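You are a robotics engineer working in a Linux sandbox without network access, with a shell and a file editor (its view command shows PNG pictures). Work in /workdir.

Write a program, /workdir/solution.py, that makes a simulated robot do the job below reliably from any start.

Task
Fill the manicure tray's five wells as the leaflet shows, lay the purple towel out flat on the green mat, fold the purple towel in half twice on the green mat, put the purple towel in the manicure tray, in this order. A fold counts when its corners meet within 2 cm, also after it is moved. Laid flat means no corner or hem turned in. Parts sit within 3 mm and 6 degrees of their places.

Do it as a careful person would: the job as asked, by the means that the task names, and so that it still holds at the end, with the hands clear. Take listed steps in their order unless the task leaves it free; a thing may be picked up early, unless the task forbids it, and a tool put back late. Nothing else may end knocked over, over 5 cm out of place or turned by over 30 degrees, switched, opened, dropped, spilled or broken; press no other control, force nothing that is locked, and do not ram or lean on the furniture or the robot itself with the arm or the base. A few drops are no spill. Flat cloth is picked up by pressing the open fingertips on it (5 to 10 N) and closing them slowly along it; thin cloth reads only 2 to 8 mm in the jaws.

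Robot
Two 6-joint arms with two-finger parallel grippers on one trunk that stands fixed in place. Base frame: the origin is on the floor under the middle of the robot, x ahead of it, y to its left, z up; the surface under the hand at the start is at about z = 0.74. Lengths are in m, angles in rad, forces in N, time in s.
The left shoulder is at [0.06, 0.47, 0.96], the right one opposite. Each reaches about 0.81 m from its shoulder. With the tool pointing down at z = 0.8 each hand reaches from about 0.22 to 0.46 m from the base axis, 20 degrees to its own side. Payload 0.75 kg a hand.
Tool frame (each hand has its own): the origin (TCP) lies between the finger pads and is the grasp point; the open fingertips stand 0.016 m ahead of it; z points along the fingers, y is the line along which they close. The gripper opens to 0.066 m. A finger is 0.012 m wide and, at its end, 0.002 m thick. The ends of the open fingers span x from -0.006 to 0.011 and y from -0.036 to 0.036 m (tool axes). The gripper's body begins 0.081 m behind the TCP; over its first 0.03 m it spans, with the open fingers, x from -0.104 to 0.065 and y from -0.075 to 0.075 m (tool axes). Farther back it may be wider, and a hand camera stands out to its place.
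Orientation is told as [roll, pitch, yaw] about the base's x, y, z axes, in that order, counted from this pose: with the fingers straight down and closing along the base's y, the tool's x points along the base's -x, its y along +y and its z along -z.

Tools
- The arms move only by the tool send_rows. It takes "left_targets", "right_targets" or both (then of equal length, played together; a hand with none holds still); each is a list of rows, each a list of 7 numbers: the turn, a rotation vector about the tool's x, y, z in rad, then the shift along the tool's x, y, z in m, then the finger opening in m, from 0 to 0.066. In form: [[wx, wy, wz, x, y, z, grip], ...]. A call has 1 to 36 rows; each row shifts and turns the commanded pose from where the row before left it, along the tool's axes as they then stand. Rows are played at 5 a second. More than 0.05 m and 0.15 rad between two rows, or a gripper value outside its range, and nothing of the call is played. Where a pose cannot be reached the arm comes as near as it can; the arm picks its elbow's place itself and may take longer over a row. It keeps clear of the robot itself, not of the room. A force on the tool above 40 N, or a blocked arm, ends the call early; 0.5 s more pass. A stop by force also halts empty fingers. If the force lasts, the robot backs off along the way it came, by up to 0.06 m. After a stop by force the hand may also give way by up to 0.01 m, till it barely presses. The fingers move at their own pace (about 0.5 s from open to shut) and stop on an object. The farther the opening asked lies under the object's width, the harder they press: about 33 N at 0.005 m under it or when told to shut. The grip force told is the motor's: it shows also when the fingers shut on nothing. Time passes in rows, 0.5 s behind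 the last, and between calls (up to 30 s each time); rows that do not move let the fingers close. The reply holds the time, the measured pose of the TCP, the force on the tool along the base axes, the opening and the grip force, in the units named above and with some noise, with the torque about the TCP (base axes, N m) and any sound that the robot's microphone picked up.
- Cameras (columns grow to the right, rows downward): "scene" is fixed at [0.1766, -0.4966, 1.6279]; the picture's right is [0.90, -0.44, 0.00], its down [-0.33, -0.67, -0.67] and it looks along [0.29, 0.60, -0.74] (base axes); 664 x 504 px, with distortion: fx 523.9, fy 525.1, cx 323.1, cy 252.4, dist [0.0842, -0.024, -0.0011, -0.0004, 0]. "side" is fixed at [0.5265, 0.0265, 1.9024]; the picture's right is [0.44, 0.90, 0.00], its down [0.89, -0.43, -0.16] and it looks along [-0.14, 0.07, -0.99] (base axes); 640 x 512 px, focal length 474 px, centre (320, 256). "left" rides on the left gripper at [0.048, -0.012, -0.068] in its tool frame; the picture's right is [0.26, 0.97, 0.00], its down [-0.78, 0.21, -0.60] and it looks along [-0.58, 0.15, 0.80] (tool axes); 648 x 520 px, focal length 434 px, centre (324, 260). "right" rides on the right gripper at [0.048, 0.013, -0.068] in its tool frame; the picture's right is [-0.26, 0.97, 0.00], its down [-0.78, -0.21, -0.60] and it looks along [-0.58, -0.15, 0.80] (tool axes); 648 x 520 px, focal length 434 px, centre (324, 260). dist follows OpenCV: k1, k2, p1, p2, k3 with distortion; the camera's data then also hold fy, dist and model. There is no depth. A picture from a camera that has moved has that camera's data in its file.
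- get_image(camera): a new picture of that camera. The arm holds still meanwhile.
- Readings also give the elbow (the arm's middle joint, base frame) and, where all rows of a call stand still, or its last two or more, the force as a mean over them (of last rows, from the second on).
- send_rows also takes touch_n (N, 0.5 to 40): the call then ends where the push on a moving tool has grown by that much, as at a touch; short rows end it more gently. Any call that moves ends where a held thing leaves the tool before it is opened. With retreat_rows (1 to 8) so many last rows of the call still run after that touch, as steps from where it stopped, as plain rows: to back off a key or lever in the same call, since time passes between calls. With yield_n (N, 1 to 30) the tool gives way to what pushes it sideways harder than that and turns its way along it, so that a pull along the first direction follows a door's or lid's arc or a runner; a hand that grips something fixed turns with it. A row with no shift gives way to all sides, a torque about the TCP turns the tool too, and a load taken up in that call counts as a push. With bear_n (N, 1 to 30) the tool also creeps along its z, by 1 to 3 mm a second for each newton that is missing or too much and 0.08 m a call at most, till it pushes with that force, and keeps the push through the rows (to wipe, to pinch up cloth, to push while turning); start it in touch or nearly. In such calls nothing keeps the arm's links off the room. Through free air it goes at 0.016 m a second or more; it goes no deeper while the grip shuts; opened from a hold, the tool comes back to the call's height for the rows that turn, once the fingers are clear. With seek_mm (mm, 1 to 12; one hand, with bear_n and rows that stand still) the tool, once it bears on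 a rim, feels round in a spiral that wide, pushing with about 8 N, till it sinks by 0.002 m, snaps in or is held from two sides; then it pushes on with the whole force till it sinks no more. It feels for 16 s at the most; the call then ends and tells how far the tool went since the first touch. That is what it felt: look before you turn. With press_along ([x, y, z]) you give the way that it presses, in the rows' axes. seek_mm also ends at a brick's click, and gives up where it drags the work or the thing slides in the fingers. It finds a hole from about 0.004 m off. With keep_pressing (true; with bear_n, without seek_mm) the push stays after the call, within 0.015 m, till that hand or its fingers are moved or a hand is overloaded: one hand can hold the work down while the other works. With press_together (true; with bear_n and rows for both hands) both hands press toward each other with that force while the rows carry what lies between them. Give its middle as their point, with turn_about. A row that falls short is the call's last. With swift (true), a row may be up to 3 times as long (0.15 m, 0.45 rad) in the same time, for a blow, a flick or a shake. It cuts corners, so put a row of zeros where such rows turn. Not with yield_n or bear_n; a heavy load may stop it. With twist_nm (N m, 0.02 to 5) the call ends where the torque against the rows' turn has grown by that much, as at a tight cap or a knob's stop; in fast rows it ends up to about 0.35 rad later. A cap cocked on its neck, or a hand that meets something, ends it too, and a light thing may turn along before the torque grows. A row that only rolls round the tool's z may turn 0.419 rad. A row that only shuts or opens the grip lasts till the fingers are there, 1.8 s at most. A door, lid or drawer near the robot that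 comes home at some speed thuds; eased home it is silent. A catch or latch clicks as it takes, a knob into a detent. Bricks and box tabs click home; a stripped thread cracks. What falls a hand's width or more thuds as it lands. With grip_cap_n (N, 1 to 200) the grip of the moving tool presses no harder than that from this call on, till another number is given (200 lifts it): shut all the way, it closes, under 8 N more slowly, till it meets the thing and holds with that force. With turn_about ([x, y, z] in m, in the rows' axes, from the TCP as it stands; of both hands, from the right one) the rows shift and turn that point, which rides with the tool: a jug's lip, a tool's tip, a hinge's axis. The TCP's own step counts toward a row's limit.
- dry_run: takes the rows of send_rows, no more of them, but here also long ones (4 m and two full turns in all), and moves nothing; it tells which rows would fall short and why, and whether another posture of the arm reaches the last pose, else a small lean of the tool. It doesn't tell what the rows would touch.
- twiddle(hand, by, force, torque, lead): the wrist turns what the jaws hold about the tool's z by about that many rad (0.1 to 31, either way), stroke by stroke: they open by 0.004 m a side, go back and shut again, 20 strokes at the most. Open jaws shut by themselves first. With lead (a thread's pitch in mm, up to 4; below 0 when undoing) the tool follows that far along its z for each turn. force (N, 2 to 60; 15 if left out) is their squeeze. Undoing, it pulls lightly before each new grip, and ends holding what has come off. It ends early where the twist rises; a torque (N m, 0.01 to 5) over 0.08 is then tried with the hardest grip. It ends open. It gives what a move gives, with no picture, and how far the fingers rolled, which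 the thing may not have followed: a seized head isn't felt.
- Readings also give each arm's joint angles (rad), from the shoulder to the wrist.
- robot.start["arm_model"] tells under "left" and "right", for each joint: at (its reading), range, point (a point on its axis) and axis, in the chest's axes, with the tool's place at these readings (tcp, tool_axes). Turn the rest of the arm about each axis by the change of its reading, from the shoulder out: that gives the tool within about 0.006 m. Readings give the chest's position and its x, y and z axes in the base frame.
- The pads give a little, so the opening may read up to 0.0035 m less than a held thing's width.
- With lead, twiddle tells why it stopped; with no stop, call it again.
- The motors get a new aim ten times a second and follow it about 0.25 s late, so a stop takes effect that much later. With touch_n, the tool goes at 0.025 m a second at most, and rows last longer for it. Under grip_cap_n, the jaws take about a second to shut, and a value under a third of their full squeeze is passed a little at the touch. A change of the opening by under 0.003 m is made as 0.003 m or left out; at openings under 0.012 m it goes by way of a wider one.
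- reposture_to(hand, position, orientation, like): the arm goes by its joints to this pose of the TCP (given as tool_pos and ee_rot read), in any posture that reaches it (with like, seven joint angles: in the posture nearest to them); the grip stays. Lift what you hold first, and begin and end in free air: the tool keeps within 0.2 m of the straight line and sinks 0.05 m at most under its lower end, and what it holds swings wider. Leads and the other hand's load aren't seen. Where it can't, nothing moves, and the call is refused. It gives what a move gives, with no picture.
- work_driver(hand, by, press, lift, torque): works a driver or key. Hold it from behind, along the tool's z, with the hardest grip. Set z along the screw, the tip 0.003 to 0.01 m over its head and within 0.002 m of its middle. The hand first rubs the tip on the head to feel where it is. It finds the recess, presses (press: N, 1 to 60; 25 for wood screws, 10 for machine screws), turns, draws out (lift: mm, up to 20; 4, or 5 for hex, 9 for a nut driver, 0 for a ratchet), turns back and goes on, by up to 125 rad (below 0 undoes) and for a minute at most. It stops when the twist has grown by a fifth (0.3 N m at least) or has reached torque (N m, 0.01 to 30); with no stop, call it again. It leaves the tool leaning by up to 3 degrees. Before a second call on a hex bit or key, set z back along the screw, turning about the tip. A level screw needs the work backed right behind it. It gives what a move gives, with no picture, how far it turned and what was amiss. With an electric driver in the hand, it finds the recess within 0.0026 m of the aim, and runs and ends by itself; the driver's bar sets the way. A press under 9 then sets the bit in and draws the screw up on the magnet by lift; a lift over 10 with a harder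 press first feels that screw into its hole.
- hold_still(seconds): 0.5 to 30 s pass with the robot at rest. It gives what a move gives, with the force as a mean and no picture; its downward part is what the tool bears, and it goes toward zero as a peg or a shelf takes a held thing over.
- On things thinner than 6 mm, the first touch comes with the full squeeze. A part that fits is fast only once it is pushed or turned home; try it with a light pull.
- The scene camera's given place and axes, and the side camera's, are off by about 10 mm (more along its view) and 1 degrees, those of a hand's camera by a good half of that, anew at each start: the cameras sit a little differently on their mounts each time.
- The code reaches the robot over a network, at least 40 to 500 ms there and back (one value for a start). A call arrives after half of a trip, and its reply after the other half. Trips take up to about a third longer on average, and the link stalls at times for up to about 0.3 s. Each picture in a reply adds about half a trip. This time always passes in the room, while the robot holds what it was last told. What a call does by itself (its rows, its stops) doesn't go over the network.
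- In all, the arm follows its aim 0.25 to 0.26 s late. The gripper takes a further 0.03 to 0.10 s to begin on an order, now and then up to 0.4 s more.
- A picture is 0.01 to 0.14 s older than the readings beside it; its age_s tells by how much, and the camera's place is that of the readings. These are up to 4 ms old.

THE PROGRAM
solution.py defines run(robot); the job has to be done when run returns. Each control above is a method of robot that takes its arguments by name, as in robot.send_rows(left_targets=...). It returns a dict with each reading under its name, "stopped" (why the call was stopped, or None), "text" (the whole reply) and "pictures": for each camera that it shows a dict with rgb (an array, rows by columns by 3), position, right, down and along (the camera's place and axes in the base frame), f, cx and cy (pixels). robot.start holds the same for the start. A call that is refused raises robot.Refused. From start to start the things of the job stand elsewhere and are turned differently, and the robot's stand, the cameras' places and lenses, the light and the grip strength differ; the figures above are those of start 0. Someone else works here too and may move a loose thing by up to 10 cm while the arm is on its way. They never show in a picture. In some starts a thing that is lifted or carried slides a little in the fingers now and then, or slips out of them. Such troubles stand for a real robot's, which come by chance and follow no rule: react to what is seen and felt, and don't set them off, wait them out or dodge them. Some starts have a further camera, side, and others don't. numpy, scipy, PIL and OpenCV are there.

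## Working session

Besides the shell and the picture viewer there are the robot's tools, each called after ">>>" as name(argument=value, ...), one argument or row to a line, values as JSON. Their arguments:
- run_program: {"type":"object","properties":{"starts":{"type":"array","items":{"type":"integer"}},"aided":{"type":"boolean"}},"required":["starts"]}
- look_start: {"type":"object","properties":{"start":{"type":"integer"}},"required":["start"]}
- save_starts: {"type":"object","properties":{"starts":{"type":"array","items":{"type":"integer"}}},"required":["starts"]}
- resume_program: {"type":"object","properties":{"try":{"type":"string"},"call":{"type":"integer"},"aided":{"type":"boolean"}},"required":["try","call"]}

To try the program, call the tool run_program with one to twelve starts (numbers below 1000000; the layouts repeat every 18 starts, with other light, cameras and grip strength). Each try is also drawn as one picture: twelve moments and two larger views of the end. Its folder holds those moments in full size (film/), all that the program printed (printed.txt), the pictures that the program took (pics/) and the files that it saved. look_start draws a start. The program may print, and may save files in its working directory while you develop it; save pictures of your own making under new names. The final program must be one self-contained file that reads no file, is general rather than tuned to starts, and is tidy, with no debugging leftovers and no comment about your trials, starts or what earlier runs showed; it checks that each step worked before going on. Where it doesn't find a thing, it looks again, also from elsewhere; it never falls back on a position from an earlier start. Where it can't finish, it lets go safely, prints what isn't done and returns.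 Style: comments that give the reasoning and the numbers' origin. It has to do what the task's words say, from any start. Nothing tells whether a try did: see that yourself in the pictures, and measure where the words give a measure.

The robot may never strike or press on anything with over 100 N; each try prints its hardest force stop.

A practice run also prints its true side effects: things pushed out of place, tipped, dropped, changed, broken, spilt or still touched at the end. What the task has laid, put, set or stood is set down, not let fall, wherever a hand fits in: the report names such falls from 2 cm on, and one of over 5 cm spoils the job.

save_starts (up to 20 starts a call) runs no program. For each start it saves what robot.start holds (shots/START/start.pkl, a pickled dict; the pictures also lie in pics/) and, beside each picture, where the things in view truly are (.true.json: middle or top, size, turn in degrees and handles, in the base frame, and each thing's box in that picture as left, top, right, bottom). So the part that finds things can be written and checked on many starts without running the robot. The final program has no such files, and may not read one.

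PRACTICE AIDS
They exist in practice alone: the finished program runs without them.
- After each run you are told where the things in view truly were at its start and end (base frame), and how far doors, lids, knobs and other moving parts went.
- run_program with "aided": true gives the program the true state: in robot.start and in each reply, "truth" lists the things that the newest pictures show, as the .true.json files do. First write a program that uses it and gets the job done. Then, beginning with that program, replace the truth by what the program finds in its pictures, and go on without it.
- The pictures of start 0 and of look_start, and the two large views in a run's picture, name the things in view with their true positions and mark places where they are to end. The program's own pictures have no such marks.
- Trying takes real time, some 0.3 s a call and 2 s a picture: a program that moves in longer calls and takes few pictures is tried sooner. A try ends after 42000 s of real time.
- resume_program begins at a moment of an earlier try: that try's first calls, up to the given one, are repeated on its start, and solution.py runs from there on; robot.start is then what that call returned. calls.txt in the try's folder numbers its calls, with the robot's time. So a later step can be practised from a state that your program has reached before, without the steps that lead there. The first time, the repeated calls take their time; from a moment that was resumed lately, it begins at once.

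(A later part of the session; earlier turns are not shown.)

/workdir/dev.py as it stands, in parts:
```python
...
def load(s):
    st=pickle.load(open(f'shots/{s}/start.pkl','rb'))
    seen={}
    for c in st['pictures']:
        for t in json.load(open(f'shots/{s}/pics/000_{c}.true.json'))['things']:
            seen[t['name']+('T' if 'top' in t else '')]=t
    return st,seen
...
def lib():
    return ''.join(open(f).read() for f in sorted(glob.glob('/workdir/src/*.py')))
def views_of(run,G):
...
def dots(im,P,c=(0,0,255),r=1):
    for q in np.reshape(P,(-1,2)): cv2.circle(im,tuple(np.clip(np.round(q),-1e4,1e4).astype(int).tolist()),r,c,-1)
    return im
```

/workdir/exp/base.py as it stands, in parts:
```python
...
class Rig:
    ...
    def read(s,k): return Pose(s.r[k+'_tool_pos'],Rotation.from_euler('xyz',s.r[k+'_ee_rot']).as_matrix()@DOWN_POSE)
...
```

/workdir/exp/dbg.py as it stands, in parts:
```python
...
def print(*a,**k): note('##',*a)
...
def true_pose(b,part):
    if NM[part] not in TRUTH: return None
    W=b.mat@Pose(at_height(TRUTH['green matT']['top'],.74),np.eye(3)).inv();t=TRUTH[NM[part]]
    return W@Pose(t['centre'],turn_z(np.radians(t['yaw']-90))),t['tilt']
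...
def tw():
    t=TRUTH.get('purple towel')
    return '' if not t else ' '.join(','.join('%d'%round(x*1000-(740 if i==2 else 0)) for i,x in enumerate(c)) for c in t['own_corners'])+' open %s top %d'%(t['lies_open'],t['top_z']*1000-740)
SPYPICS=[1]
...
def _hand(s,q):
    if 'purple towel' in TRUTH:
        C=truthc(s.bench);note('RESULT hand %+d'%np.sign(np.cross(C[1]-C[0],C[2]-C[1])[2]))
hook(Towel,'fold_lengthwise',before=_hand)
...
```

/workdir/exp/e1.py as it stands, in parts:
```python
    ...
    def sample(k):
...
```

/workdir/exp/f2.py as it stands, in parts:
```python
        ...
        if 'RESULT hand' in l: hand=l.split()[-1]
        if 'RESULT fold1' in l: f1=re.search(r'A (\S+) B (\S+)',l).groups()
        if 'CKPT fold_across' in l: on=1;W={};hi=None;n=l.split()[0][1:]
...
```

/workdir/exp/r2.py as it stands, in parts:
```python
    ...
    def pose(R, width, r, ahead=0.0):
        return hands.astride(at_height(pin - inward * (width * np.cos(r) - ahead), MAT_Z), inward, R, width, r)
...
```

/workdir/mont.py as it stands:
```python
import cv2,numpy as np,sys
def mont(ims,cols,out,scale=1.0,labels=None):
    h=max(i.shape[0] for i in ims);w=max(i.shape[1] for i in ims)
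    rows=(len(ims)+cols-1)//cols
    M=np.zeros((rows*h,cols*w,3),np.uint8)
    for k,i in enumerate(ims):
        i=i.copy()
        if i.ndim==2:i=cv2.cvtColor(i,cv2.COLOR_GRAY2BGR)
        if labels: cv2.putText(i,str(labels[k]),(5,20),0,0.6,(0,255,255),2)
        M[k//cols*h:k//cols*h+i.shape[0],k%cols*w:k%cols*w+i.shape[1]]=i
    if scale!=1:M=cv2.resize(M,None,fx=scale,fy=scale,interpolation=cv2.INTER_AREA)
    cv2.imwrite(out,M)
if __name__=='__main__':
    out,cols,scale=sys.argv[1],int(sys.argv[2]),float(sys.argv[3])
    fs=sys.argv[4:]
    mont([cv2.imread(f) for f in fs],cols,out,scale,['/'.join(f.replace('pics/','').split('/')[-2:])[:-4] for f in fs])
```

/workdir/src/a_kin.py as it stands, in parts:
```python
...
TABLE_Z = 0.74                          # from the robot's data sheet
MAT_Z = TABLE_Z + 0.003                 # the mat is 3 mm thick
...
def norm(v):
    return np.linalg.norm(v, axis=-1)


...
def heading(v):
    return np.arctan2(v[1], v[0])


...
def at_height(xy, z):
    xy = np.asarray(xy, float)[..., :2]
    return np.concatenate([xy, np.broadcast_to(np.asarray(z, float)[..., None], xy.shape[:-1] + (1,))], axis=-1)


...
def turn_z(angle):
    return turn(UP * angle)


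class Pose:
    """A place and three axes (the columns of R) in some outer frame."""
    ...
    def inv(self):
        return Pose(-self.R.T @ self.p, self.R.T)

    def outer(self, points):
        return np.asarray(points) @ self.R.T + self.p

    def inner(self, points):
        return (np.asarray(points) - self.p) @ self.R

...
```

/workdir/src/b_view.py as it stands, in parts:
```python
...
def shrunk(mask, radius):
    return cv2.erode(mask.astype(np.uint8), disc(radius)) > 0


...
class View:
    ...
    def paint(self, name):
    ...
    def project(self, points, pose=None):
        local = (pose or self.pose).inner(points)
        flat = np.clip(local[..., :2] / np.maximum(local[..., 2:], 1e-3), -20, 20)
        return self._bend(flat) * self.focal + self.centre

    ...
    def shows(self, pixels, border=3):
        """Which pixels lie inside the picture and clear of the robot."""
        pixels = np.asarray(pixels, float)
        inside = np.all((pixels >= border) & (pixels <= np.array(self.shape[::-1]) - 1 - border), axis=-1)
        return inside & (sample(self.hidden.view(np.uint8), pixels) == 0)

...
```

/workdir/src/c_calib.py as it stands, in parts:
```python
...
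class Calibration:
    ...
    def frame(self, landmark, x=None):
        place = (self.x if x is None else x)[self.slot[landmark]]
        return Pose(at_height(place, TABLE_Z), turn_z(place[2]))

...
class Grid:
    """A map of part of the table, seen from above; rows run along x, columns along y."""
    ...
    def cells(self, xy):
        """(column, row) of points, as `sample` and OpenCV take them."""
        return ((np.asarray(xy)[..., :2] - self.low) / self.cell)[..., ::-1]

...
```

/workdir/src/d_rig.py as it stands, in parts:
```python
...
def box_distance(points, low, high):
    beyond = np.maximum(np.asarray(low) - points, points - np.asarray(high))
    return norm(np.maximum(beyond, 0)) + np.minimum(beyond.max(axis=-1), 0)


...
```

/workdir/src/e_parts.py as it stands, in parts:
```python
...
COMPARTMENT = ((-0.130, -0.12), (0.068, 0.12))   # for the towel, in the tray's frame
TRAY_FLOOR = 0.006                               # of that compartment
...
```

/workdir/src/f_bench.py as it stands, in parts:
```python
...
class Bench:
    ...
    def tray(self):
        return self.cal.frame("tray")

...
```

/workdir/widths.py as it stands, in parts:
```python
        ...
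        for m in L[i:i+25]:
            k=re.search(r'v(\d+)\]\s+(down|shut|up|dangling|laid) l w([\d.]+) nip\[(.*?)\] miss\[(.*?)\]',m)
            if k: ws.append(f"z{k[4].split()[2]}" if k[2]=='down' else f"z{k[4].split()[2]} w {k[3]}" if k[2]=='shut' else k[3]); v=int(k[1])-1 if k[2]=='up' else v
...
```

View /workdir/v/m.png

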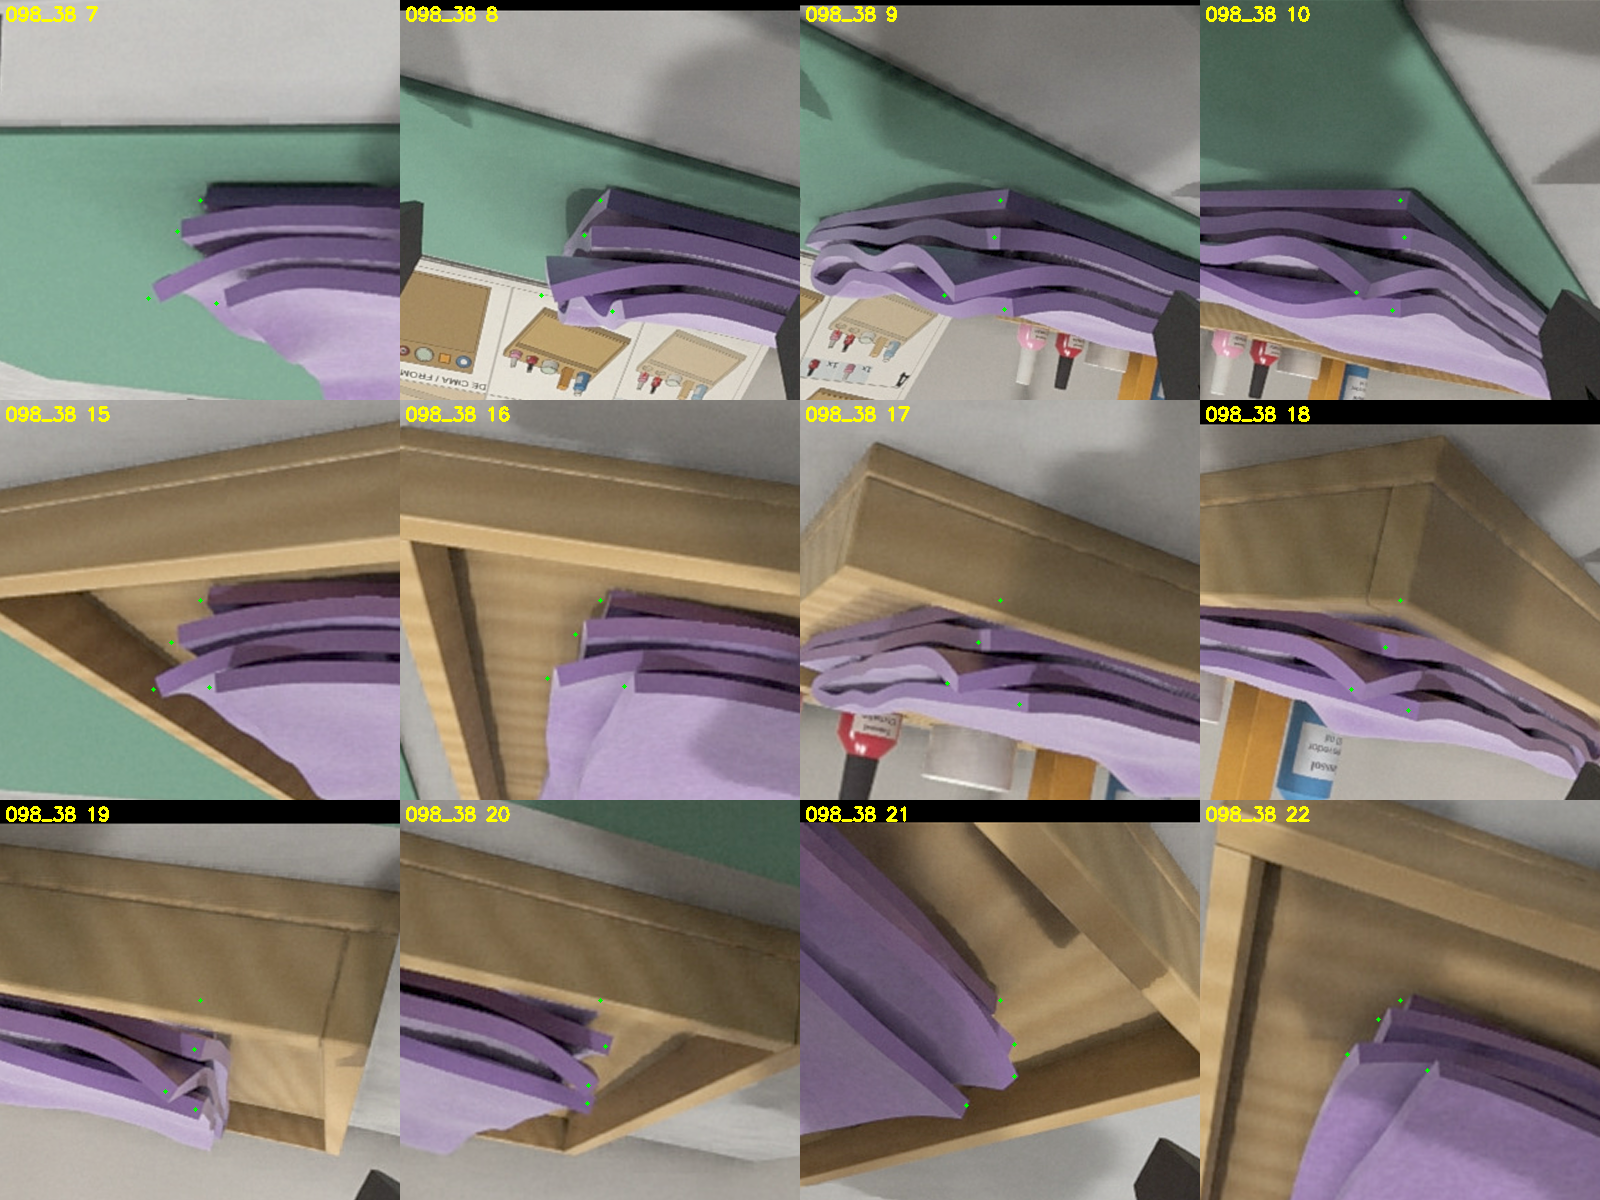

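```bash
cd /workdir && cat exp/vc.py; cat dev.py; sed -n 1,215p src/b_view.py; grep -n "COMPARTMENT =\|TRAY_FLOOR =" src/*.py
```

```text
import re,glob,os,numpy as np
from scipy.spatial.distance import pdist
norm=lambda v:np.linalg.norm(v,axis=-1)
def est(F):
    if len(F)==0: return 99,None
    high=F[F[:,2]>F[:,2].max()-4];top=high[high[:,:2].sum(1).argmax()]
    off=(F-top)[:,:2]
    rest=F[(norm(off)>10)|(off.sum(1)<-3)][:,:2]
    if not len(rest): return 99,None
    second=rest[:,1].max()+6*(np.ptp(rest,axis=0).max()<4)
    A0=np.array([rest[:,0].mean()+5,rest[:,1].min()+second-top[1]+18])
    return pdist(np.vstack([rest,top[:2],A0])).max(),A0
for d in sorted(glob.glob('runs/*')):
    if d[5:8]<os.environ.get('FROM','065') or not os.path.exists(d+'/notes.txt'): continue
    for l in open(d+'/notes.txt'):
        if 'SPREAD' in l: T=np.array([c.split(',') for c in l.split('|')[1].split()],int);tag=l.split()[4]
        if '] corners' in l:
            F=np.array([c.split(',') for c in l.split('corners')[1].split()],float).reshape(-1,3)
            e,A0=est(F)
            if pdist(T[:,:2]).max()<27 or e<22: print(d[5:].replace('start',''),tag,'true %.0f est %.1f raw %.1f'%(pdist(T[:,:2]).max(),e,pdist(F[:,:2]).max() if len(F)>1 else 0),len(F),'A0',T[0,:2],A0 if A0 is None else A0.round())
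import json,pickle,cv2,numpy as np
from mont import mont
def load(s):
    st=pickle.load(open(f'shots/{s}/start.pkl','rb'))
    seen={}
    for c in st['pictures']:
        for t in json.load(open(f'shots/{s}/pics/000_{c}.true.json'))['things']:
            seen[t['name']+('T' if 'top' in t else '')]=t
    return st,seen
def loadpic(path):
    p=json.load(open(path[:-4]+'.json')); p={k:(np.array(v) if isinstance(v,list) else v) for k,v in p.items()}
    p['rgb']=cv2.imread(path)[:,:,::-1].copy(); return p
def proj(p,P):
    R=np.array([p['right'],p['down'],p['along']]); X=(np.array(P)-p['position'])@R.T
    x=X[:,:2]/X[:,2:]
    if 'dist' in p:
        k1,k2,p1,p2,k3=p['dist']; r2=(x**2).sum(1,keepdims=True)
        x=x*(1+k1*r2+k2*r2**2)
    return x*[p['f'],p.get('fy',p['f'])]+[p['cx'],p['cy']],X[:,2]
def rect(c,size,yaw,z,n=40):
    a=np.radians(yaw);R=np.array([[np.cos(a),-np.sin(a)],[np.sin(a),np.cos(a)]])
    C=np.array([[1,1],[1,-1],[-1,-1],[-1,1],[1,1]])*np.array(size[:2])/2@R.T+c[:2]
    P=np.vstack([np.linspace(C[i],C[i+1],n) for i in range(4)])
    return np.c_[P,np.full(len(P),z)]
import glob,os
def lib():
    return ''.join(open(f).read() for f in sorted(glob.glob('/workdir/src/*.py')))
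def views_of(run,G):
    L=pickle.load(open(f'/workdir/runs/{run}/log.pkl','rb'))
    class A:
        log=L
        def __len__(s):return len(L)
        def __getitem__(s,i):
            e=L[i];p=dict(e['pic']);p['rgb']=cv2.imdecode(p['rgb'],1)
            v=G['View'](e['cam'],p,e['gains']);v.pose=G['Pose'](*e['pose']);v.hidden=np.unpackbits(e['hidden'])[:v.shape[0]*v.shape[1]].reshape(v.shape)>0
            v.joints=e["joints"];x=e["x"][e["slot"]["tray"]];v.tray=G["Pose"]([x[0],x[1],.74],G["turn_z"](x[2]));v.e=e;v.bgr=p['rgb'][:,:,::-1].copy();v.idx=i;return v
    return A()
def dots(im,P,c=(0,0,255),r=1):
    for q in np.reshape(P,(-1,2)): cv2.circle(im,tuple(np.clip(np.round(q),-1e4,1e4).astype(int).tolist()),r,c,-1)
    return im


# ======================================================================================
# Pictures
# ======================================================================================

# Hue (middle, half width; degrees) and saturation range of each paint after white balance,
# measured in pictures of the things.
PAINTS = {
    "green": (152, 32, 0.19, 0.60),
    "purple": (268, 24, 0.18, 0.80),
    "wood": (35, 14, 0.27, 0.69),
    "orange": (36, 12, 0.62, 1.00),
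    "mint": (135, 45, 0.045, 0.16),
    "blue": (209, 14, 0.36, 1.00),
    "red": (355, 11, 0.52, 1.00),
    "pink": (338, 16, 0.19, 0.52),
}


def sample(image, pixels):
    """Bilinear values of an image at [..., (column, row)]."""
    pixels = np.asarray(pixels, float)
    where = [pixels[..., 1].ravel(), pixels[..., 0].ravel()]
    planes = [image] if image.ndim == 2 else np.moveaxis(image, 2, 0)
    values = [ndimage.map_coordinates(plane, where, output=float, order=1, mode="nearest") for plane in planes]
    return np.stack(values, -1).reshape(pixels.shape[:-1] + image.shape[2:])


def disc(radius):
    return cv2.getStructuringElement(cv2.MORPH_ELLIPSE, (2 * radius + 1, 2 * radius + 1))


def grown(mask, radius):
    return cv2.dilate(mask.astype(np.uint8), disc(radius)) > 0


def shrunk(mask, radius):
    return cv2.erode(mask.astype(np.uint8), disc(radius)) > 0


def blobs(mask, least=1):
    """The connected patches of a mask, largest first."""
    _, labels, stats, _ = cv2.connectedComponentsWithStats(mask.astype(np.uint8))
    areas = stats[1:, cv2.CC_STAT_AREA]
    return [labels == i + 1 for i in np.argsort(-areas)[:16] if areas[i] >= least]


def outlines(mask, smooth=2.0):
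    """Each outer contour of a mask as smoothed points with their outward normals."""
    found = []
    for contour in cv2.findContours(mask.astype(np.uint8), cv2.RETR_EXTERNAL, cv2.CHAIN_APPROX_NONE)[0]:
        if len(contour) >= 12:
            points = ndimage.gaussian_filter1d(contour[:, 0].astype(float), smooth, axis=0, mode="wrap")
            found.append((points, left_of(unit(np.roll(points, -1, 0) - np.roll(points, 1, 0)))))
    return found


def white_gains(rgb, guess):
    """Channel gains that make the grey table and walls neutral; `guess` if too little of them shows."""
    pixels = rgb[::4, ::4].reshape(-1, 3).astype(np.float32) + 0.5
    shares = pixels / pixels.mean(1, keepdims=True)
    # A lamp tints along the red-blue axis only, which rules out the mat and the towel.
    usable = (pixels.min(1) > 70) & (pixels.max(1) < 250) & (np.abs(shares[:, 1] - 1) < 0.06)
    gains = np.array([0.95, 0.99, 1.07], np.float32)
    for spread in (0.22, 0.12):
        grey = usable & (np.ptp(shares * gains, axis=1) < spread)
        if grey.mean() < 0.06:
            return gains if guess is None else guess
        gains = 1 / np.median(shares[grey], axis=0)
    return gains


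class View:
    """One picture, its colours, and the best known pose of the camera that took it."""

    def __init__(self, camera, picture, gains=None):
        self.camera = camera
        axes = np.array([picture["right"], picture["down"], picture["along"]], float).T
        self.told = Pose(picture["position"], Rotation.from_matrix(axes).as_matrix())
        self.pose = self.told
        self.f = float(picture["f"])
        self.focal = np.array([self.f, picture.get("fy", self.f)])
        self.centre = np.array([picture["cx"], picture["cy"]]) - 0.5   # indices count pixel middles
        self.dist = np.array(picture.get("dist", np.zeros(5)), float)
        raw = np.asarray(picture["rgb"], np.uint8)
        self.shape = raw.shape[:2]
        self.gains = white_gains(raw, gains)
        self.rgb = cv2.GaussianBlur(raw.astype(np.float32), (0, 0), 0.7) * (self.gains / 255).astype(np.float32)
        self.hidden = np.zeros(self.shape, bool)   # where the robot itself is in the way
        self.joints = None                         # of the arm that carries the camera
        self.tray = None                           # its frame; it hides the feet of parts in the wells
        self.paints = {}                           # the masks worked out so far
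        self.marks = {}                            # rays along the landmarks' outlines

    @property
    def sat(self):
        return cv2.cvtColor(self.rgb, cv2.COLOR_RGB2HSV)[..., 1]

    @property
    def value(self):
        return cv2.cvtColor(self.rgb, cv2.COLOR_RGB2HSV)[..., 2]

    def paint(self, name):
        if name not in self.paints:
            middle, spread, low, high = PAINTS[name]
            hue, sat, value = cv2.split(cv2.cvtColor(self.rgb, cv2.COLOR_RGB2HSV))
            # The hue of nearly black pixels is noise, hence the bound on the chroma.
            self.paints[name] = ((np.abs(np.abs(hue - middle) - 180) > 180 - spread) & (sat > low) & (sat <= high)
                                 & (sat * value > min(0.045, 0.4 * low)))
            if high < 0.2:   # strong light bleaches a pale paint
                self.paints[name] |= self.rgb[..., 1] > 0.98 * self.gains[1]
        return self.paints[name]

    def pixel_size(self, point):
        return norm(point - self.pose.p) / self.f

    def _bend(self, xy):
        k1, k2, p1, p2, k3 = self.dist
        x, y = xy[..., 0], xy[..., 1]
        r2 = np.minimum(x * x + y * y, 2.0)
        gain = 1 + r2 * (k1 + r2 * (k2 + r2 * k3))
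        return np.stack([x * gain + 2 * p1 * x * y + p2 * (r2 + 2 * x * x),
                         y * gain + p1 * (r2 + 2 * y * y) + 2 * p2 * x * y], axis=-1)

    def project(self, points, pose=None):
        local = (pose or self.pose).inner(points)
        flat = np.clip(local[..., :2] / np.maximum(local[..., 2:], 1e-3), -20, 20)
        return self._bend(flat) * self.focal + self.centre

    def rays(self, pixels):
        """Unit rays through pixels, in the camera's own axes."""
        bent = (np.asarray(pixels, float) - self.centre) / self.focal
        flat = bent
        for _ in range(6 if self.dist.any() else 0):
            flat = flat + bent - self._bend(flat)
        return unit(at_height(flat, 1.0))

    def on_level(self, pixels, z):
        rays = self.rays(pixels) @ self.pose.R.T
        return self.pose.p + rays * (z - self.pose.p[2]) / np.minimum(rays[..., 2:], -1e-3)

    def shows(self, pixels, border=3):
        """Which pixels lie inside the picture and clear of the robot."""
        pixels = np.asarray(pixels, float)
        inside = np.all((pixels >= border) & (pixels <= np.array(self.shape[::-1]) - 1 - border), axis=-1)
        return inside & (sample(self.hidden.view(np.uint8), pixels) == 0)

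    def edge_points(self, mask, beyond, most=160):
        """Sub-pixel points of a mask's outline, where the mask `beyond` lies just outside it."""
        found = outlines(mask)
        if not found:
            return np.zeros((0, 2))
        points, normals = (np.vstack(part) for part in zip(*found))
        keep = self.shows(points - 3 * normals) & self.shows(points + 4 * normals)
        for reach in (4, 6):
            keep &= sample(beyond.view(np.uint8), points + reach * normals) > 0.5
        every = int(keep.sum()) // most + 1
        points, normals = points[keep][::every], normals[keep][::every]
        # The edge lies where the tint is half way from inside to outside. Brightness is left
        # out, since contact shadows darken the ground right beside an edge.
        steps = np.arange(-3.0, 4.01, 0.5)
        colours = sample(self.rgb, points[:, None] + steps[:, None] * normals[:, None])
        tints = colours / (colours.sum(-1, keepdims=True) + 0.02)
        across = (tints[:, 0] - tints[:, -1])[:, None]
        inside = np.clip(((tints - tints[:, -1:]) * across).sum(-1) / ((across ** 2).sum(-1) + 1e-9), 0, 1)
        return points + normals * (steps[0] - 0.25 + 0.5 * inside.sum(1))[:, None]


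def box_gap(rays, eye, low, high):
    """Angle by which each ray from `eye` passes outside the outline of a box (all in its axes)."""
    bounds = np.array([low, high]) - eye
    seen = np.array([bounds[0] > 0, bounds[1] < 0])
    planes = []
    for a, b in ((0, 1), (1, 2), (2, 0)):
        for i in (0, 1):
            for j in (0, 1):
                if seen[i, a] != seen[j, b]:   # an outline edge joins a seen and an unseen face
                    plane = np.zeros(3)
                    plane[a], plane[b] = bounds[j, b], -bounds[i, a]
                    planes.append(plane if plane @ (bounds[0] + bounds[1]) < 0 else -plane)
    if not planes:
        return np.full(len(rays), -1.0)
    return (rays @ unit(planes).T).max(axis=1)


def hull_gap(points, corners):
    """Signed distance of plane points from the convex hull of `corners`; negative inside."""
    ring = corners[cv2.convexHull(corners.astype(np.float32), returnPoints=False)[:, 0]]
    normals = -left_of(unit(np.roll(ring, -1, 0) - ring))
    return (points @ normals.T - (ring * normals).sum(1)).max(axis=-1)


def hull_mask(shape, corners):
    mask = np.zeros(shape, np.uint8)
    cv2.fillConvexPoly(mask, cv2.convexHull(np.round(corners * 8).astype(np.int32)), 1, shift=3)
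    return mask > 0


def robust_fit(gaps, guess, spread, scales):
    """Gauss-Newton fit that holds each unknown near its guess and ignores outliers.

    `gaps` maps the unknowns to errors in pixels, `spread` is how far each unknown may be off,
    and `scales` gives, round by round, the error beyond which a point stops counting.
    """
    guess, spread = np.asarray(guess, float), np.asarray(spread, float)
    off = np.zeros(len(guess))
    for scale in scales:
        x = guess + off * spread
        errors = gaps(x)
        slopes = np.array([(gaps(x + step) - errors) / 1e-3 for step in np.diag(spread * 1e-3)])
        weighted = slopes / (1 + (errors / scale) ** 2) ** 2
        off -= np.linalg.solve(weighted @ slopes.T + np.eye(len(x)), weighted @ errors + off)
    x = guess + off * spread
    return x, gaps(x)
src/e_parts.py:8:COMPARTMENT = ((-0.130, -0.12), (0.068, 0.12))   # for the towel, in the tray's frame
src/e_parts.py:9:TRAY_FLOOR = 0.006                               # of that compartment
```

```bash
cd /workdir && sed -n '/^class Grid/,/^def search_landmark/p' src/*.py | head -60; cat > exp/vc2.py <<'E'
import re,glob,os,numpy as np
from scipy.spatial.distance import pdist,cdist
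R=[];seen=set()
for d in sorted(glob.glob('runs/*')):
    if d[5:8]<os.environ.get('FROM','065') or not os.path.exists(d+'/notes.txt'): continue
    T=None
    for l in open(d+'/notes.txt'):
        if 'SPREAD' in l: T=np.array([c.split(',') for c in l.split('|')[1].split()],int);tag=l.split()[4]
        if '] corners' in l and T is not None:
            F=np.array([c.split(',') for c in l.split('corners')[1].split()],float).reshape(-1,3)
            if str(T) in seen: continue
            seen.add(str(T))
            e=pdist(np.vstack([F[:,:2],T[0,:2]+1])).max() if len(F)>1 else 99
            R.append((pdist(T[:,:2]).max(),e,d[5:],l.split()[2],T,F))
A=np.array([r[:2] for r in R]);print(len(A),(A[:,0]<20).mean())
for th in (15,16,17,18,19): m=A[:,1]<th;print(th,m.sum(),(A[m,0]>=20).sum())
f=lambda T:' '.join(','.join('%d'%x for x in c) for c in T)
for r in R:
    if (r[0]>=19.5 and r[1]<18) or (r[0]<18 and r[1]>20): print('%.0f %.0f'%r[:2],*r[2:4],f(r[4]),'|',f(r[5]))
E
python3 - < exp/vc2.py
```

```text
class Grid:
    """A map of part of the table, seen from above; rows run along x, columns along y."""

    def __init__(self, low, high, cell):
        self.low, self.cell = np.asarray(low, float)[:2], cell
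        self.xy = np.stack(np.meshgrid(np.arange(low[0], high[0], cell), np.arange(low[1], high[1], cell),
                                       indexing="ij"), axis=-1)
        self.shape = self.xy.shape[:2]

    def cells(self, xy):
        """(column, row) of points, as `sample` and OpenCV take them."""
        return ((np.asarray(xy)[..., :2] - self.low) / self.cell)[..., ::-1]

    def points(self, cells):
        return np.asarray(cells)[..., ::-1] * self.cell + self.low


WORK_AREA = ((0.12, -0.75), (0.92, 0.9))   # all of the table that either arm can reach


def search_landmark(views, landmark):
128 0.546875
15 16 1
16 22 2
17 31 3
18 45 3
19 53 3
32 15 075_start44 v187] 10,12,6 18,34,12 5,5,10 -5,13,35 | 4,3,12 -4,15,30
35 8 075_start46 v138] -1,7,6 1,2,17 26,-5,29 5,23,43 | 0,0,14 -1,6,6
22 17 075_start48 v131] 8,15,6 0,8,15 1,3,26 19,15,32 | 0,9,10 0,2,24
16 34 091_start52 v162] 7,15,6 5,8,12 1,0,16 4,14,29 | 0,1,16 7,15,19 34,-1,20 4,16,30
```

```bash
cd /workdir && sed -n '/^def painted_share/,/^def /p' src/*.py | head -16; cat > exp/fl.py <<'E'
from dev import *
exec(lib())
def floor_mask(views,frame,floor,tray=None,dz=.002):
    grid=Grid((-.03,-.03),(.06,.06),.0005)
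    P=at_height(frame.outer(at_height(grid.xy,0.)),floor+dz);M=[];ims=[]
    for v in views:
        px=v.project(P);seen=v.shows(px)
        if tray:
            B=P+(v.pose.p-P)*(TABLE_Z+.0235-floor-dz)/(v.pose.p[2]-floor-dz)
            seen&=box_distance(tray.inner(B)[...,:2],*COMPARTMENT)<0
        M.append((sample(v.paint('purple').view(np.uint8),px)>.5)|~seen)
        im=sample(v.bgr.astype(float),px).astype(np.uint8);im[~seen]//=2;im[M[-1]&~shrunk(M[-1],1)]=(0,255,255);ims.append(im)
    return grid,M,ims
V=views_of('098_start38',globals());out=[]
for idx,floor in (((4,5,7,8,9,10,11),MAT_Z),((22,23,15,16,17,20,21),TABLE_Z+TRAY_FLOOR)):
    vs=[V[i] for i in idx];(p,w),z=vs[-1].e['insp'];frame=Pose(at_height(p,z),turn_z(heading(w)-.85))
    grid,M,ims=floor_mask(vs,frame,floor,vs[0].tray if floor>MAT_Z else None)
    ims.append(np.repeat((np.mean(M,0)**3*255).astype(np.uint8)[...,None],3,2))
    e=vs[-1].e;x=e['x'][e['slot']['mat']];W=Pose([x[0],x[1],.74],turn_z(x[2]))@Pose(at_height(e['truth']['green matT']['top'],.74),np.eye(3)).inv()
    C=W.outer(np.array(e['truth']['purple towel']['own_corners']));c=frame.inner(C[C[:,2].argmin()])
    out+=[dots(np.ascontiguousarray(im),grid.cells(c),(0,0,255),2) for im in ims]
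mont(out,8,'v/m.png',1.1,['']*len(out))
E
python3 - < exp/fl.py
```

```text
def painted_share(views, masks, points, fewest=2):
    """For each point, the share of the views showing it (`fewest` at least) in which it has the paint."""
    votes = seen = 0
    for view, mask in zip(views, masks):
        pixels = view.project(points)
        shown = view.shows(pixels)
        votes, seen = votes + shown * sample(mask.view(np.uint8), pixels), seen + shown
    return votes / np.maximum(seen, fewest)


def best_views(views, point, count):
```

View /workdir/v/m.png

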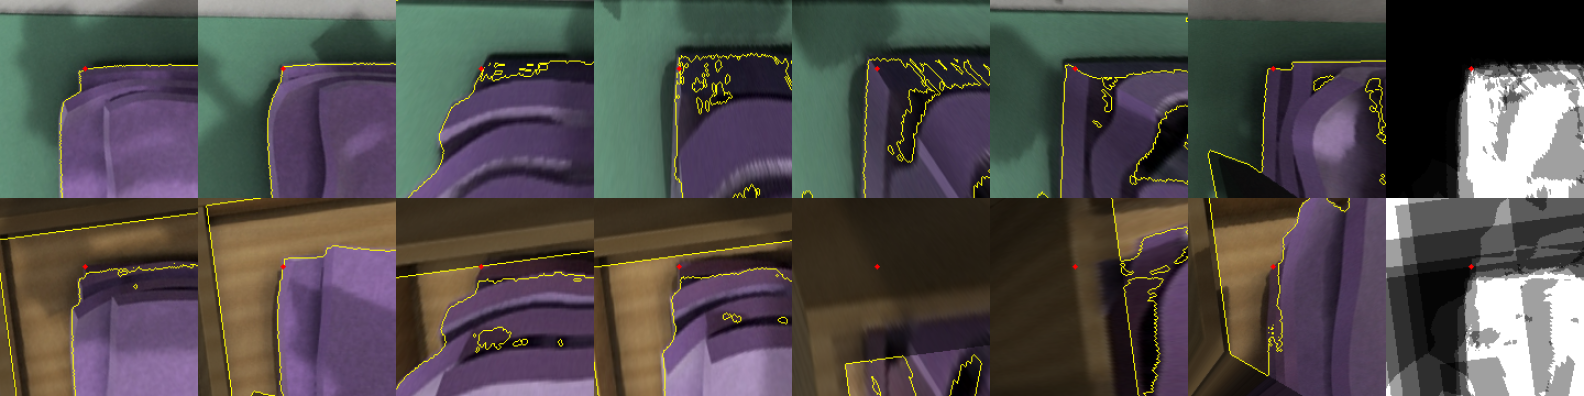

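```bash
cd /workdir && sed -i "s/M.append((sample(v.paint('purple').view(np.uint8),px)>.5)|~seen)/M.append((sample(v.rgb,px)@[0,-1.05,1]>0)|~seen)/" exp/fl.py && python3 - < exp/fl.py
```

```text
(no output)
```

View /workdir/v/m.png

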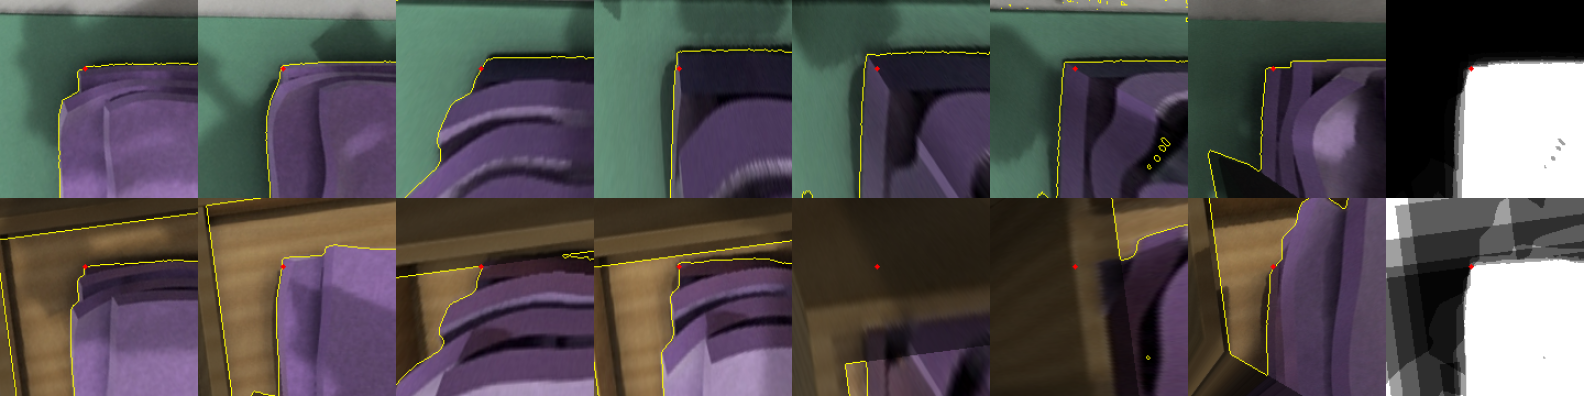

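```bash
cd /workdir && python3 - <<'E'
import glob,re,numpy as np
from scipy.spatial.distance import pdist
for d in sorted(glob.glob('runs/091*')):
    L=open(d+'/notes.txt').read().split('\n')
    for i,l in enumerate(L):
        if 'neatly' in l:
            C=np.array([c.split(',') for c in L[i-2].split('|')[1].split()[:4]],int)
            ck=[x for x in L[:i] if 'CKPT' in x or ' w ' in x][-1]
            print(d[-2:],l.split()[2],ck.split()[3:5],L[i-1].split('oblong')[1],'spread %.0f'%pdist(C[:,:2]).max(),L[i-2].split('open')[1])
E
grep -h -A1 oblong runs/091*/notes.txt | grep -B1 "RESULT \(even\|slid\|fold2\|stow\)" | grep oblong | sed 's/.*oblong//; s/[][]//g; s/gap//' | python3 -c "
import sys,numpy as np
A=np.loadtxt(sys.stdin);A[:,:4].sort(1);print(np.percentile(A,[0,10,50,90,100],axis=0).round())"
```

```text
50 v143] ['CKPT', 'fold_across']  [131.4 191.6 154.6 210.2] gap [-6.5 11.5] spread 24  0.26 top 43
52 v224] ['CKPT', 'fold_across']  [152.5 191.2 148.1 211.2] gap [-8.4  3.4] spread 28  0.26 top 34
53 v187] ['w', '8.1']  [139.  192.5 144.2 155. ] gap [-12.5  13.9] spread 34  0.23 top 48
53 v262] ['CKPT', 'fold_across']  [140.4 188.9 159.5 206.4] gap [-7.8  5.6] spread 22  0.27 top 41
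53 v356] ['w', '8.4']  [152.2 201.7 151.1 164. ] gap [-11.3   8.1] spread 16  0.25 top 41
54 v210] ['CKPT', 'fold_across']  [154.1 200.  160.1 201.2] gap [-6.7  1.5] spread 21  0.27 top 37
55 v364] ['w', '7.4']  [146.1 187.7 152.3 176.9] gap [-3.3 12.2] spread 29  0.26 top 45
56 v190] ['w', '10.6']  [134.9 175.6 149.6 195.4] gap [-3.4 13.9] spread 10  0.25 top 36
56 v317] ['w', '9.2']  [153.  199.8 149.6 203.7] gap [-12.4   2.2] spread 18  0.26 top 35
57 v432] ['w', '10.1']  [142.1 174.5 146.3 200.8] gap [-5.  16.1] spread 23  0.25 top 36
59 v200] ['CKPT', 'fold_across']  [144.3 189.3 146.  213.4] gap [-7.7  2.6] spread 21  0.27 top 33
66 v178] ['CKPT', 'fold_across']  [147.  193.1 150.7 210.3] gap [-6.9  1.7] spread 19  0.27 top 40
66 v327] ['w', '9.7']  [157.  182.9 145.4 172.5] gap [-7.9 13.1] spread 18  0.24 top 44
67 v236] ['CKPT', 'fold_across']  [147.3 193.3 158.7 202. ] gap [-8.7  8. ] spread 20  0.27 top 38
[[130. 144. 171. 194. -10.   1.]
 [143. 147. 187. 198.  -8.   2.]
 [147. 150. 193. 203.  -5.   3.]
 [150. 156. 197. 207.  -4.   5.]
 [154. 158. 201. 210.  -3.  10.]]
```

```bash
cd /workdir && C=1 python3 show.py 3 .7 091_53 185 354 091_56 188 091_66 325 091_57 430 091_55 362; grep -h -B12 "neatly" runs/091_start56/notes.txt | head -14 | cut -c1-170; cat exp/e20.py
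```

```text
[528 912s v177] RESULT slid A 2,3 B 0,11 B-A 7,5 SPREAD 14 | 0,7,6 -2,4,11 6,5,25 5,16,26 | 148,3 150,193 -1,204 turn 4
[534 927s v180] corners -2,4,12 7,16,22 5,5,22 8,5,12
[534 927s v180] RESULT      measured 15.0
[548 951s v183]    w 10.8
[552 965s v184]    w 10.8
[554 967s v185]    w 10.8
[555 972s v185]    w 10.6
[558 975s v186]    laid l w10.6 nip[427 135  20] miss[-2 -2 -2] 422,129,20 415,119,54 419,113,55 420,128,25 open 0.24 top 55
[559 977s v186]    open l w28.5 nip[426 132  19] miss[-1  1 -1] 
[564 986s v188] footprint 0.0284 543,90:95 406,96:99 575,263:100 434,285:102 480,82:148 | 408,96,6 409,98,27 411,89,24 403,90,10 open 0.25 top 36
[567 989s v190] footprint 0.0284 406,96:98 541,92:98 575,263:100 434,285:102 480,82:148 | 408,96,6 409,98,27 411,89,24 403,90,10 open 0.25 top 36
[567 989s v190] oblong [134.9 175.6 149.6 195.4] gap [-3.4 13.9]
[567 989s v190] ## it does not lie neatly folded
--
SPYPICS=['up','laid','high']
def frame_note(t,tag,plan):
    t.rig.look('left');a=plan.across;T=t.rig.tool('left');s=np.sign(T.R[:2,1]@a);toe=T.outer(NIP-[0,s*t.rig.width('left')/2,0])
    D=(truthc(t.bench)[TRUTH['order']]-toe)*1000;D[:,:2]=D[:,:2]@np.array([a,left_of(a)]).T
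    REC[tag]=dict(D=D,w=t.rig.width('left')*1000,z=(toe[2]-MAT_Z)*1000,v=len(LOG)-1,toe=toe)
REC={};ALL=[];CUR=[None,None]
_sp=Hands.spy
def spy(s,tag,sides):
    if CUR[1] and tag in('down','shut','up'): frame_note(CUR[0],tag,CUR[1])
    else: _sp(s,tag,sides)
Hands.spy=spy
hook(Hands,'pinch',before=lambda s,p:CUR.__setitem__(1,p.get('left') if p.get('left') and (p['left'].opening or 0)>.06 else None))
def rel(t,q):
    ax=np.array(axes_of(q));return (truthc(t.bench)[TRUTH['order'],:2]-q[0])@ax.T*1000
def measure(t,q):
    try: L=t.loose_corners('left',q)
    except Setback as e: note('##',e);L=None
    C=truthc(t.bench)[:,:2]
    return (C if L is None or pdist(L).max()>.03 else L),pdist(C).max()*1000
TMAX=2500
@spied
def run(robot):
    VERB.clear();b=Bench(Rig(robot));Filling(b).run();t=Towel(b);CUR[0]=t;rng=np.random.default_rng()
    while SPY.t<TMAX-400:
        try:
            globals().update(SLANT=float(rng.choice([.1,.22])));t.put_down();q=t.lay_flat();note('RESULT slant',SLANT)
            q=t.fold_across(t.fold_lengthwise(q));q=t.draw_near(q);result(t,'slid',q)
            for i in range(4):
                L,sp=measure(t,q)
                if sp>30 or SPY.t>TMAX: break
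                P=dict(OFF=rng.choice([.002,.009]),LAT=0.,DIR=rng.choice([-.3,0,0,.3]),LEAD=rng.choice([0,.008,.016]),REL=rng.choice([.016,.026]));globals().update(P)
                REC.clear();REC.update(P=P,before=rel(t,q),i=i,stow=i==3 or (i>0 and sp<19 and rng.random()<.4))
                try:
                    if REC['stow']: goal,way=t.berth(np.array(axes_of(q))@(q[2]-q[0]))
                    else: way=unit(q[2]-q[0]);goal=np.array([q[0][0]+.008,b.mat.p[1]+.03])
                    H=.36 if REC['stow'] else .27
                    try: t.lift_packet(q,L,H)
                    finally:
                        if 'up' in REC: frame_note(t,'hung',CUR[1])
                    t.swing_packet(goal,way,[(.22,H)],step=.02,rest=3);q=t.lay_packet(goal,way);REC['after']=rel(t,q);REC['land']=(q[0]-goal)@np.array([way,left_of(way)]).T*1000
                except Setback as e: REC['err']=str(e);raise
                finally: ALL.append(dict(REC));pickle.dump(ALL,open('lifts.pkl','wb'))
                if REC['stow']: measure(t,q);break
        except Setback as e: note('##',e)
    t.put_down()
```

View /workdir/v/m.png

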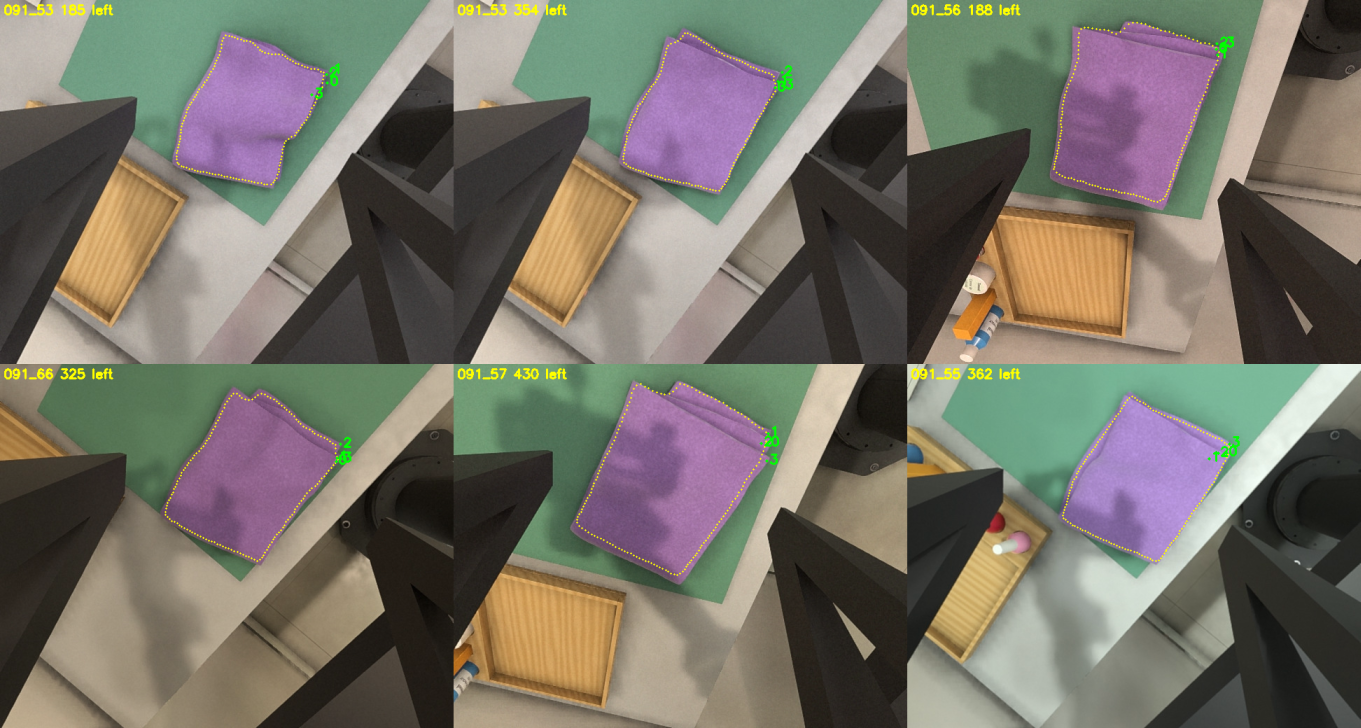

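```bash
cd /workdir && cat > exp/mc.py <<'E'
import re,glob,os,numpy as np,pickle,itertools
np.set_printoptions(precision=1,suppress=True,linewidth=200)
R=[];F=[];H=[];dur={}
for d in sorted(glob.glob('runs/091*')):
    L=open(d+'/notes.txt').read().split('\n');last=None
    for i,l in enumerate(L):
        if 'CKPT' in l:
            t=int(l.split()[1][:-1])
            if last: dur.setdefault(last[0],[]).append(t-last[1])
            last=(l.split()[-1],t)
        if 'footprint' in l and '|' in l and l.split('|')[1].strip(): C=np.array([c.split(',') for c in l.split('|')[1].split()[:4]],int)
        if 'RESULT hand' in l: hand=int(l.split()[-1]);flat=C;st=1
        if 'RESULT slant' in l: sl=float(l.split()[-1])
        if '   shut' in l and l.count('nip')==2 and last[0]=='fold_lengthwise': N=sorted([np.array(x.split(),int) for x in re.findall(r'nip\[(.*?)\]',l)],key=lambda p:p[1])
        if 'RESULT fold1' in l:
            A,B=[np.array(l.split()[k].split(','),int) for k in (6,8)];o=flat[np.argsort(flat[:,1])]
            R.append([hand,sl,N[0][0]-o[:2,0].mean(),*A,N[1][0]-o[2:,0].mean(),*B,o[:,0].mean()])
        if 'RESULT fold2' in l: F.append(np.array([c.split(',') for c in l.split('|')[1].split()],int)[:,:2]);H.append((hand,sl))
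R=np.array(R);F=np.array(F,float);F-=F[:,1:2];H=np.array(H)
print({k:(len(v),int(np.median(v))) for k,v in dur.items()})
for h in (1,-1):
    m=R[:,0]==h;print(h,m.sum(),R[m].mean(0),R[m].std(0),'slopes',np.polyfit(R[m,2],R[m,3],1),np.polyfit(R[m,5],R[m,6],1),np.corrcoef(R[m,2],R[m,3])[0,1].round(2),np.corrcoef(R[m,5],R[m,6])[0,1].round(2),'x',np.corrcoef(R[m,8],R[m,3])[0,1].round(2),np.corrcoef(R[m,8],R[m,6])[0,1].round(2))
    print('   ',F[H[:,0]==h].mean(0).ravel(),F[H[:,0]==h].std(0).ravel())
D=np.array([r['after']-r['before'] for f in glob.glob('runs/091*/lifts.pkl') for r in pickle.load(open(f,'rb')) if 'after' in r]);D-=D[:,1:2];D=D[np.abs(D).max((1,2))<25]
def sp(X): return np.linalg.norm(X[...,None,:]-X[...,None,:,:],axis=-1).max((-1,-2))
rng=np.random.default_rng(0);FF=np.repeat(F,6,0);FF=FF+rng.normal(0,1,FF.shape)
for a,shear in itertools.product((0,-5),(1,0.3)):
    out=[]
    for dx,dy in itertools.product(range(-6,9,2),range(-4,7,2)):
        X=FF+np.array([[a,0],[0,0],[dx,dy],[dx+a,dy]]);Y=X[:,None]+D-(1-shear)*D.mean(0)
        out.append((round(((sp(X)<18.5)[:,None]&(sp(Y)<18.5)).mean(),2),round((sp(X)<18.5).mean(),2),dx,dy))
    print(a,shear,np.array(max(out))*[100,100,1,1],np.array([o for o in out if o[2:]==(0,0)][0][:2])*100)
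E
python3 - < exp/mc.py
```

```text
{'open_out': (59, 133), 'spread': (60, 50), 'fold_lengthwise': (39, 51), 'fold_across': (27, 161)}
1 15 [  1.    0.2   7.5   5.4   2.1   7.7   5.4   3.4 509.1] [ 0.   0.1  4.   4.6  2.5  2.8  3.5  2.9 35.7] slopes [0.5 1.3] [0.4 2.1] 0.48 0.34 x -0.73 -0.48
    [ 5.   1.8  0.   0.   4.8 -2.5  4.8 12.9] [4.7 2.4 0.  0.  3.9 5.8 3.3 2.5]
-1 22 [ -1.    0.2   6.6   6.9   5.6   6.    5.9   6.4 502. ] [ 0.   0.1  4.4  5.1  4.4  4.3  5.3  2.8 31.4] slopes [0.3 5.3] [0.6 2.1] 0.22 0.51 x -0.65 -0.73
    [ 7.3  5.   0.   0.  -2.6 -3.8  2.8 10.7] [5.2 4.5 0.  0.  5.3 5.2 6.9 4.8]
0 1 [37. 56.  2.  0.] [35. 55.]
0 0.3 [37. 56.  2.  0.] [36. 55.]
-5 1 [33. 52.  2.  0.] [32. 52.]
-5 0.3 [35. 52.  2.  0.] [34. 52.]
```

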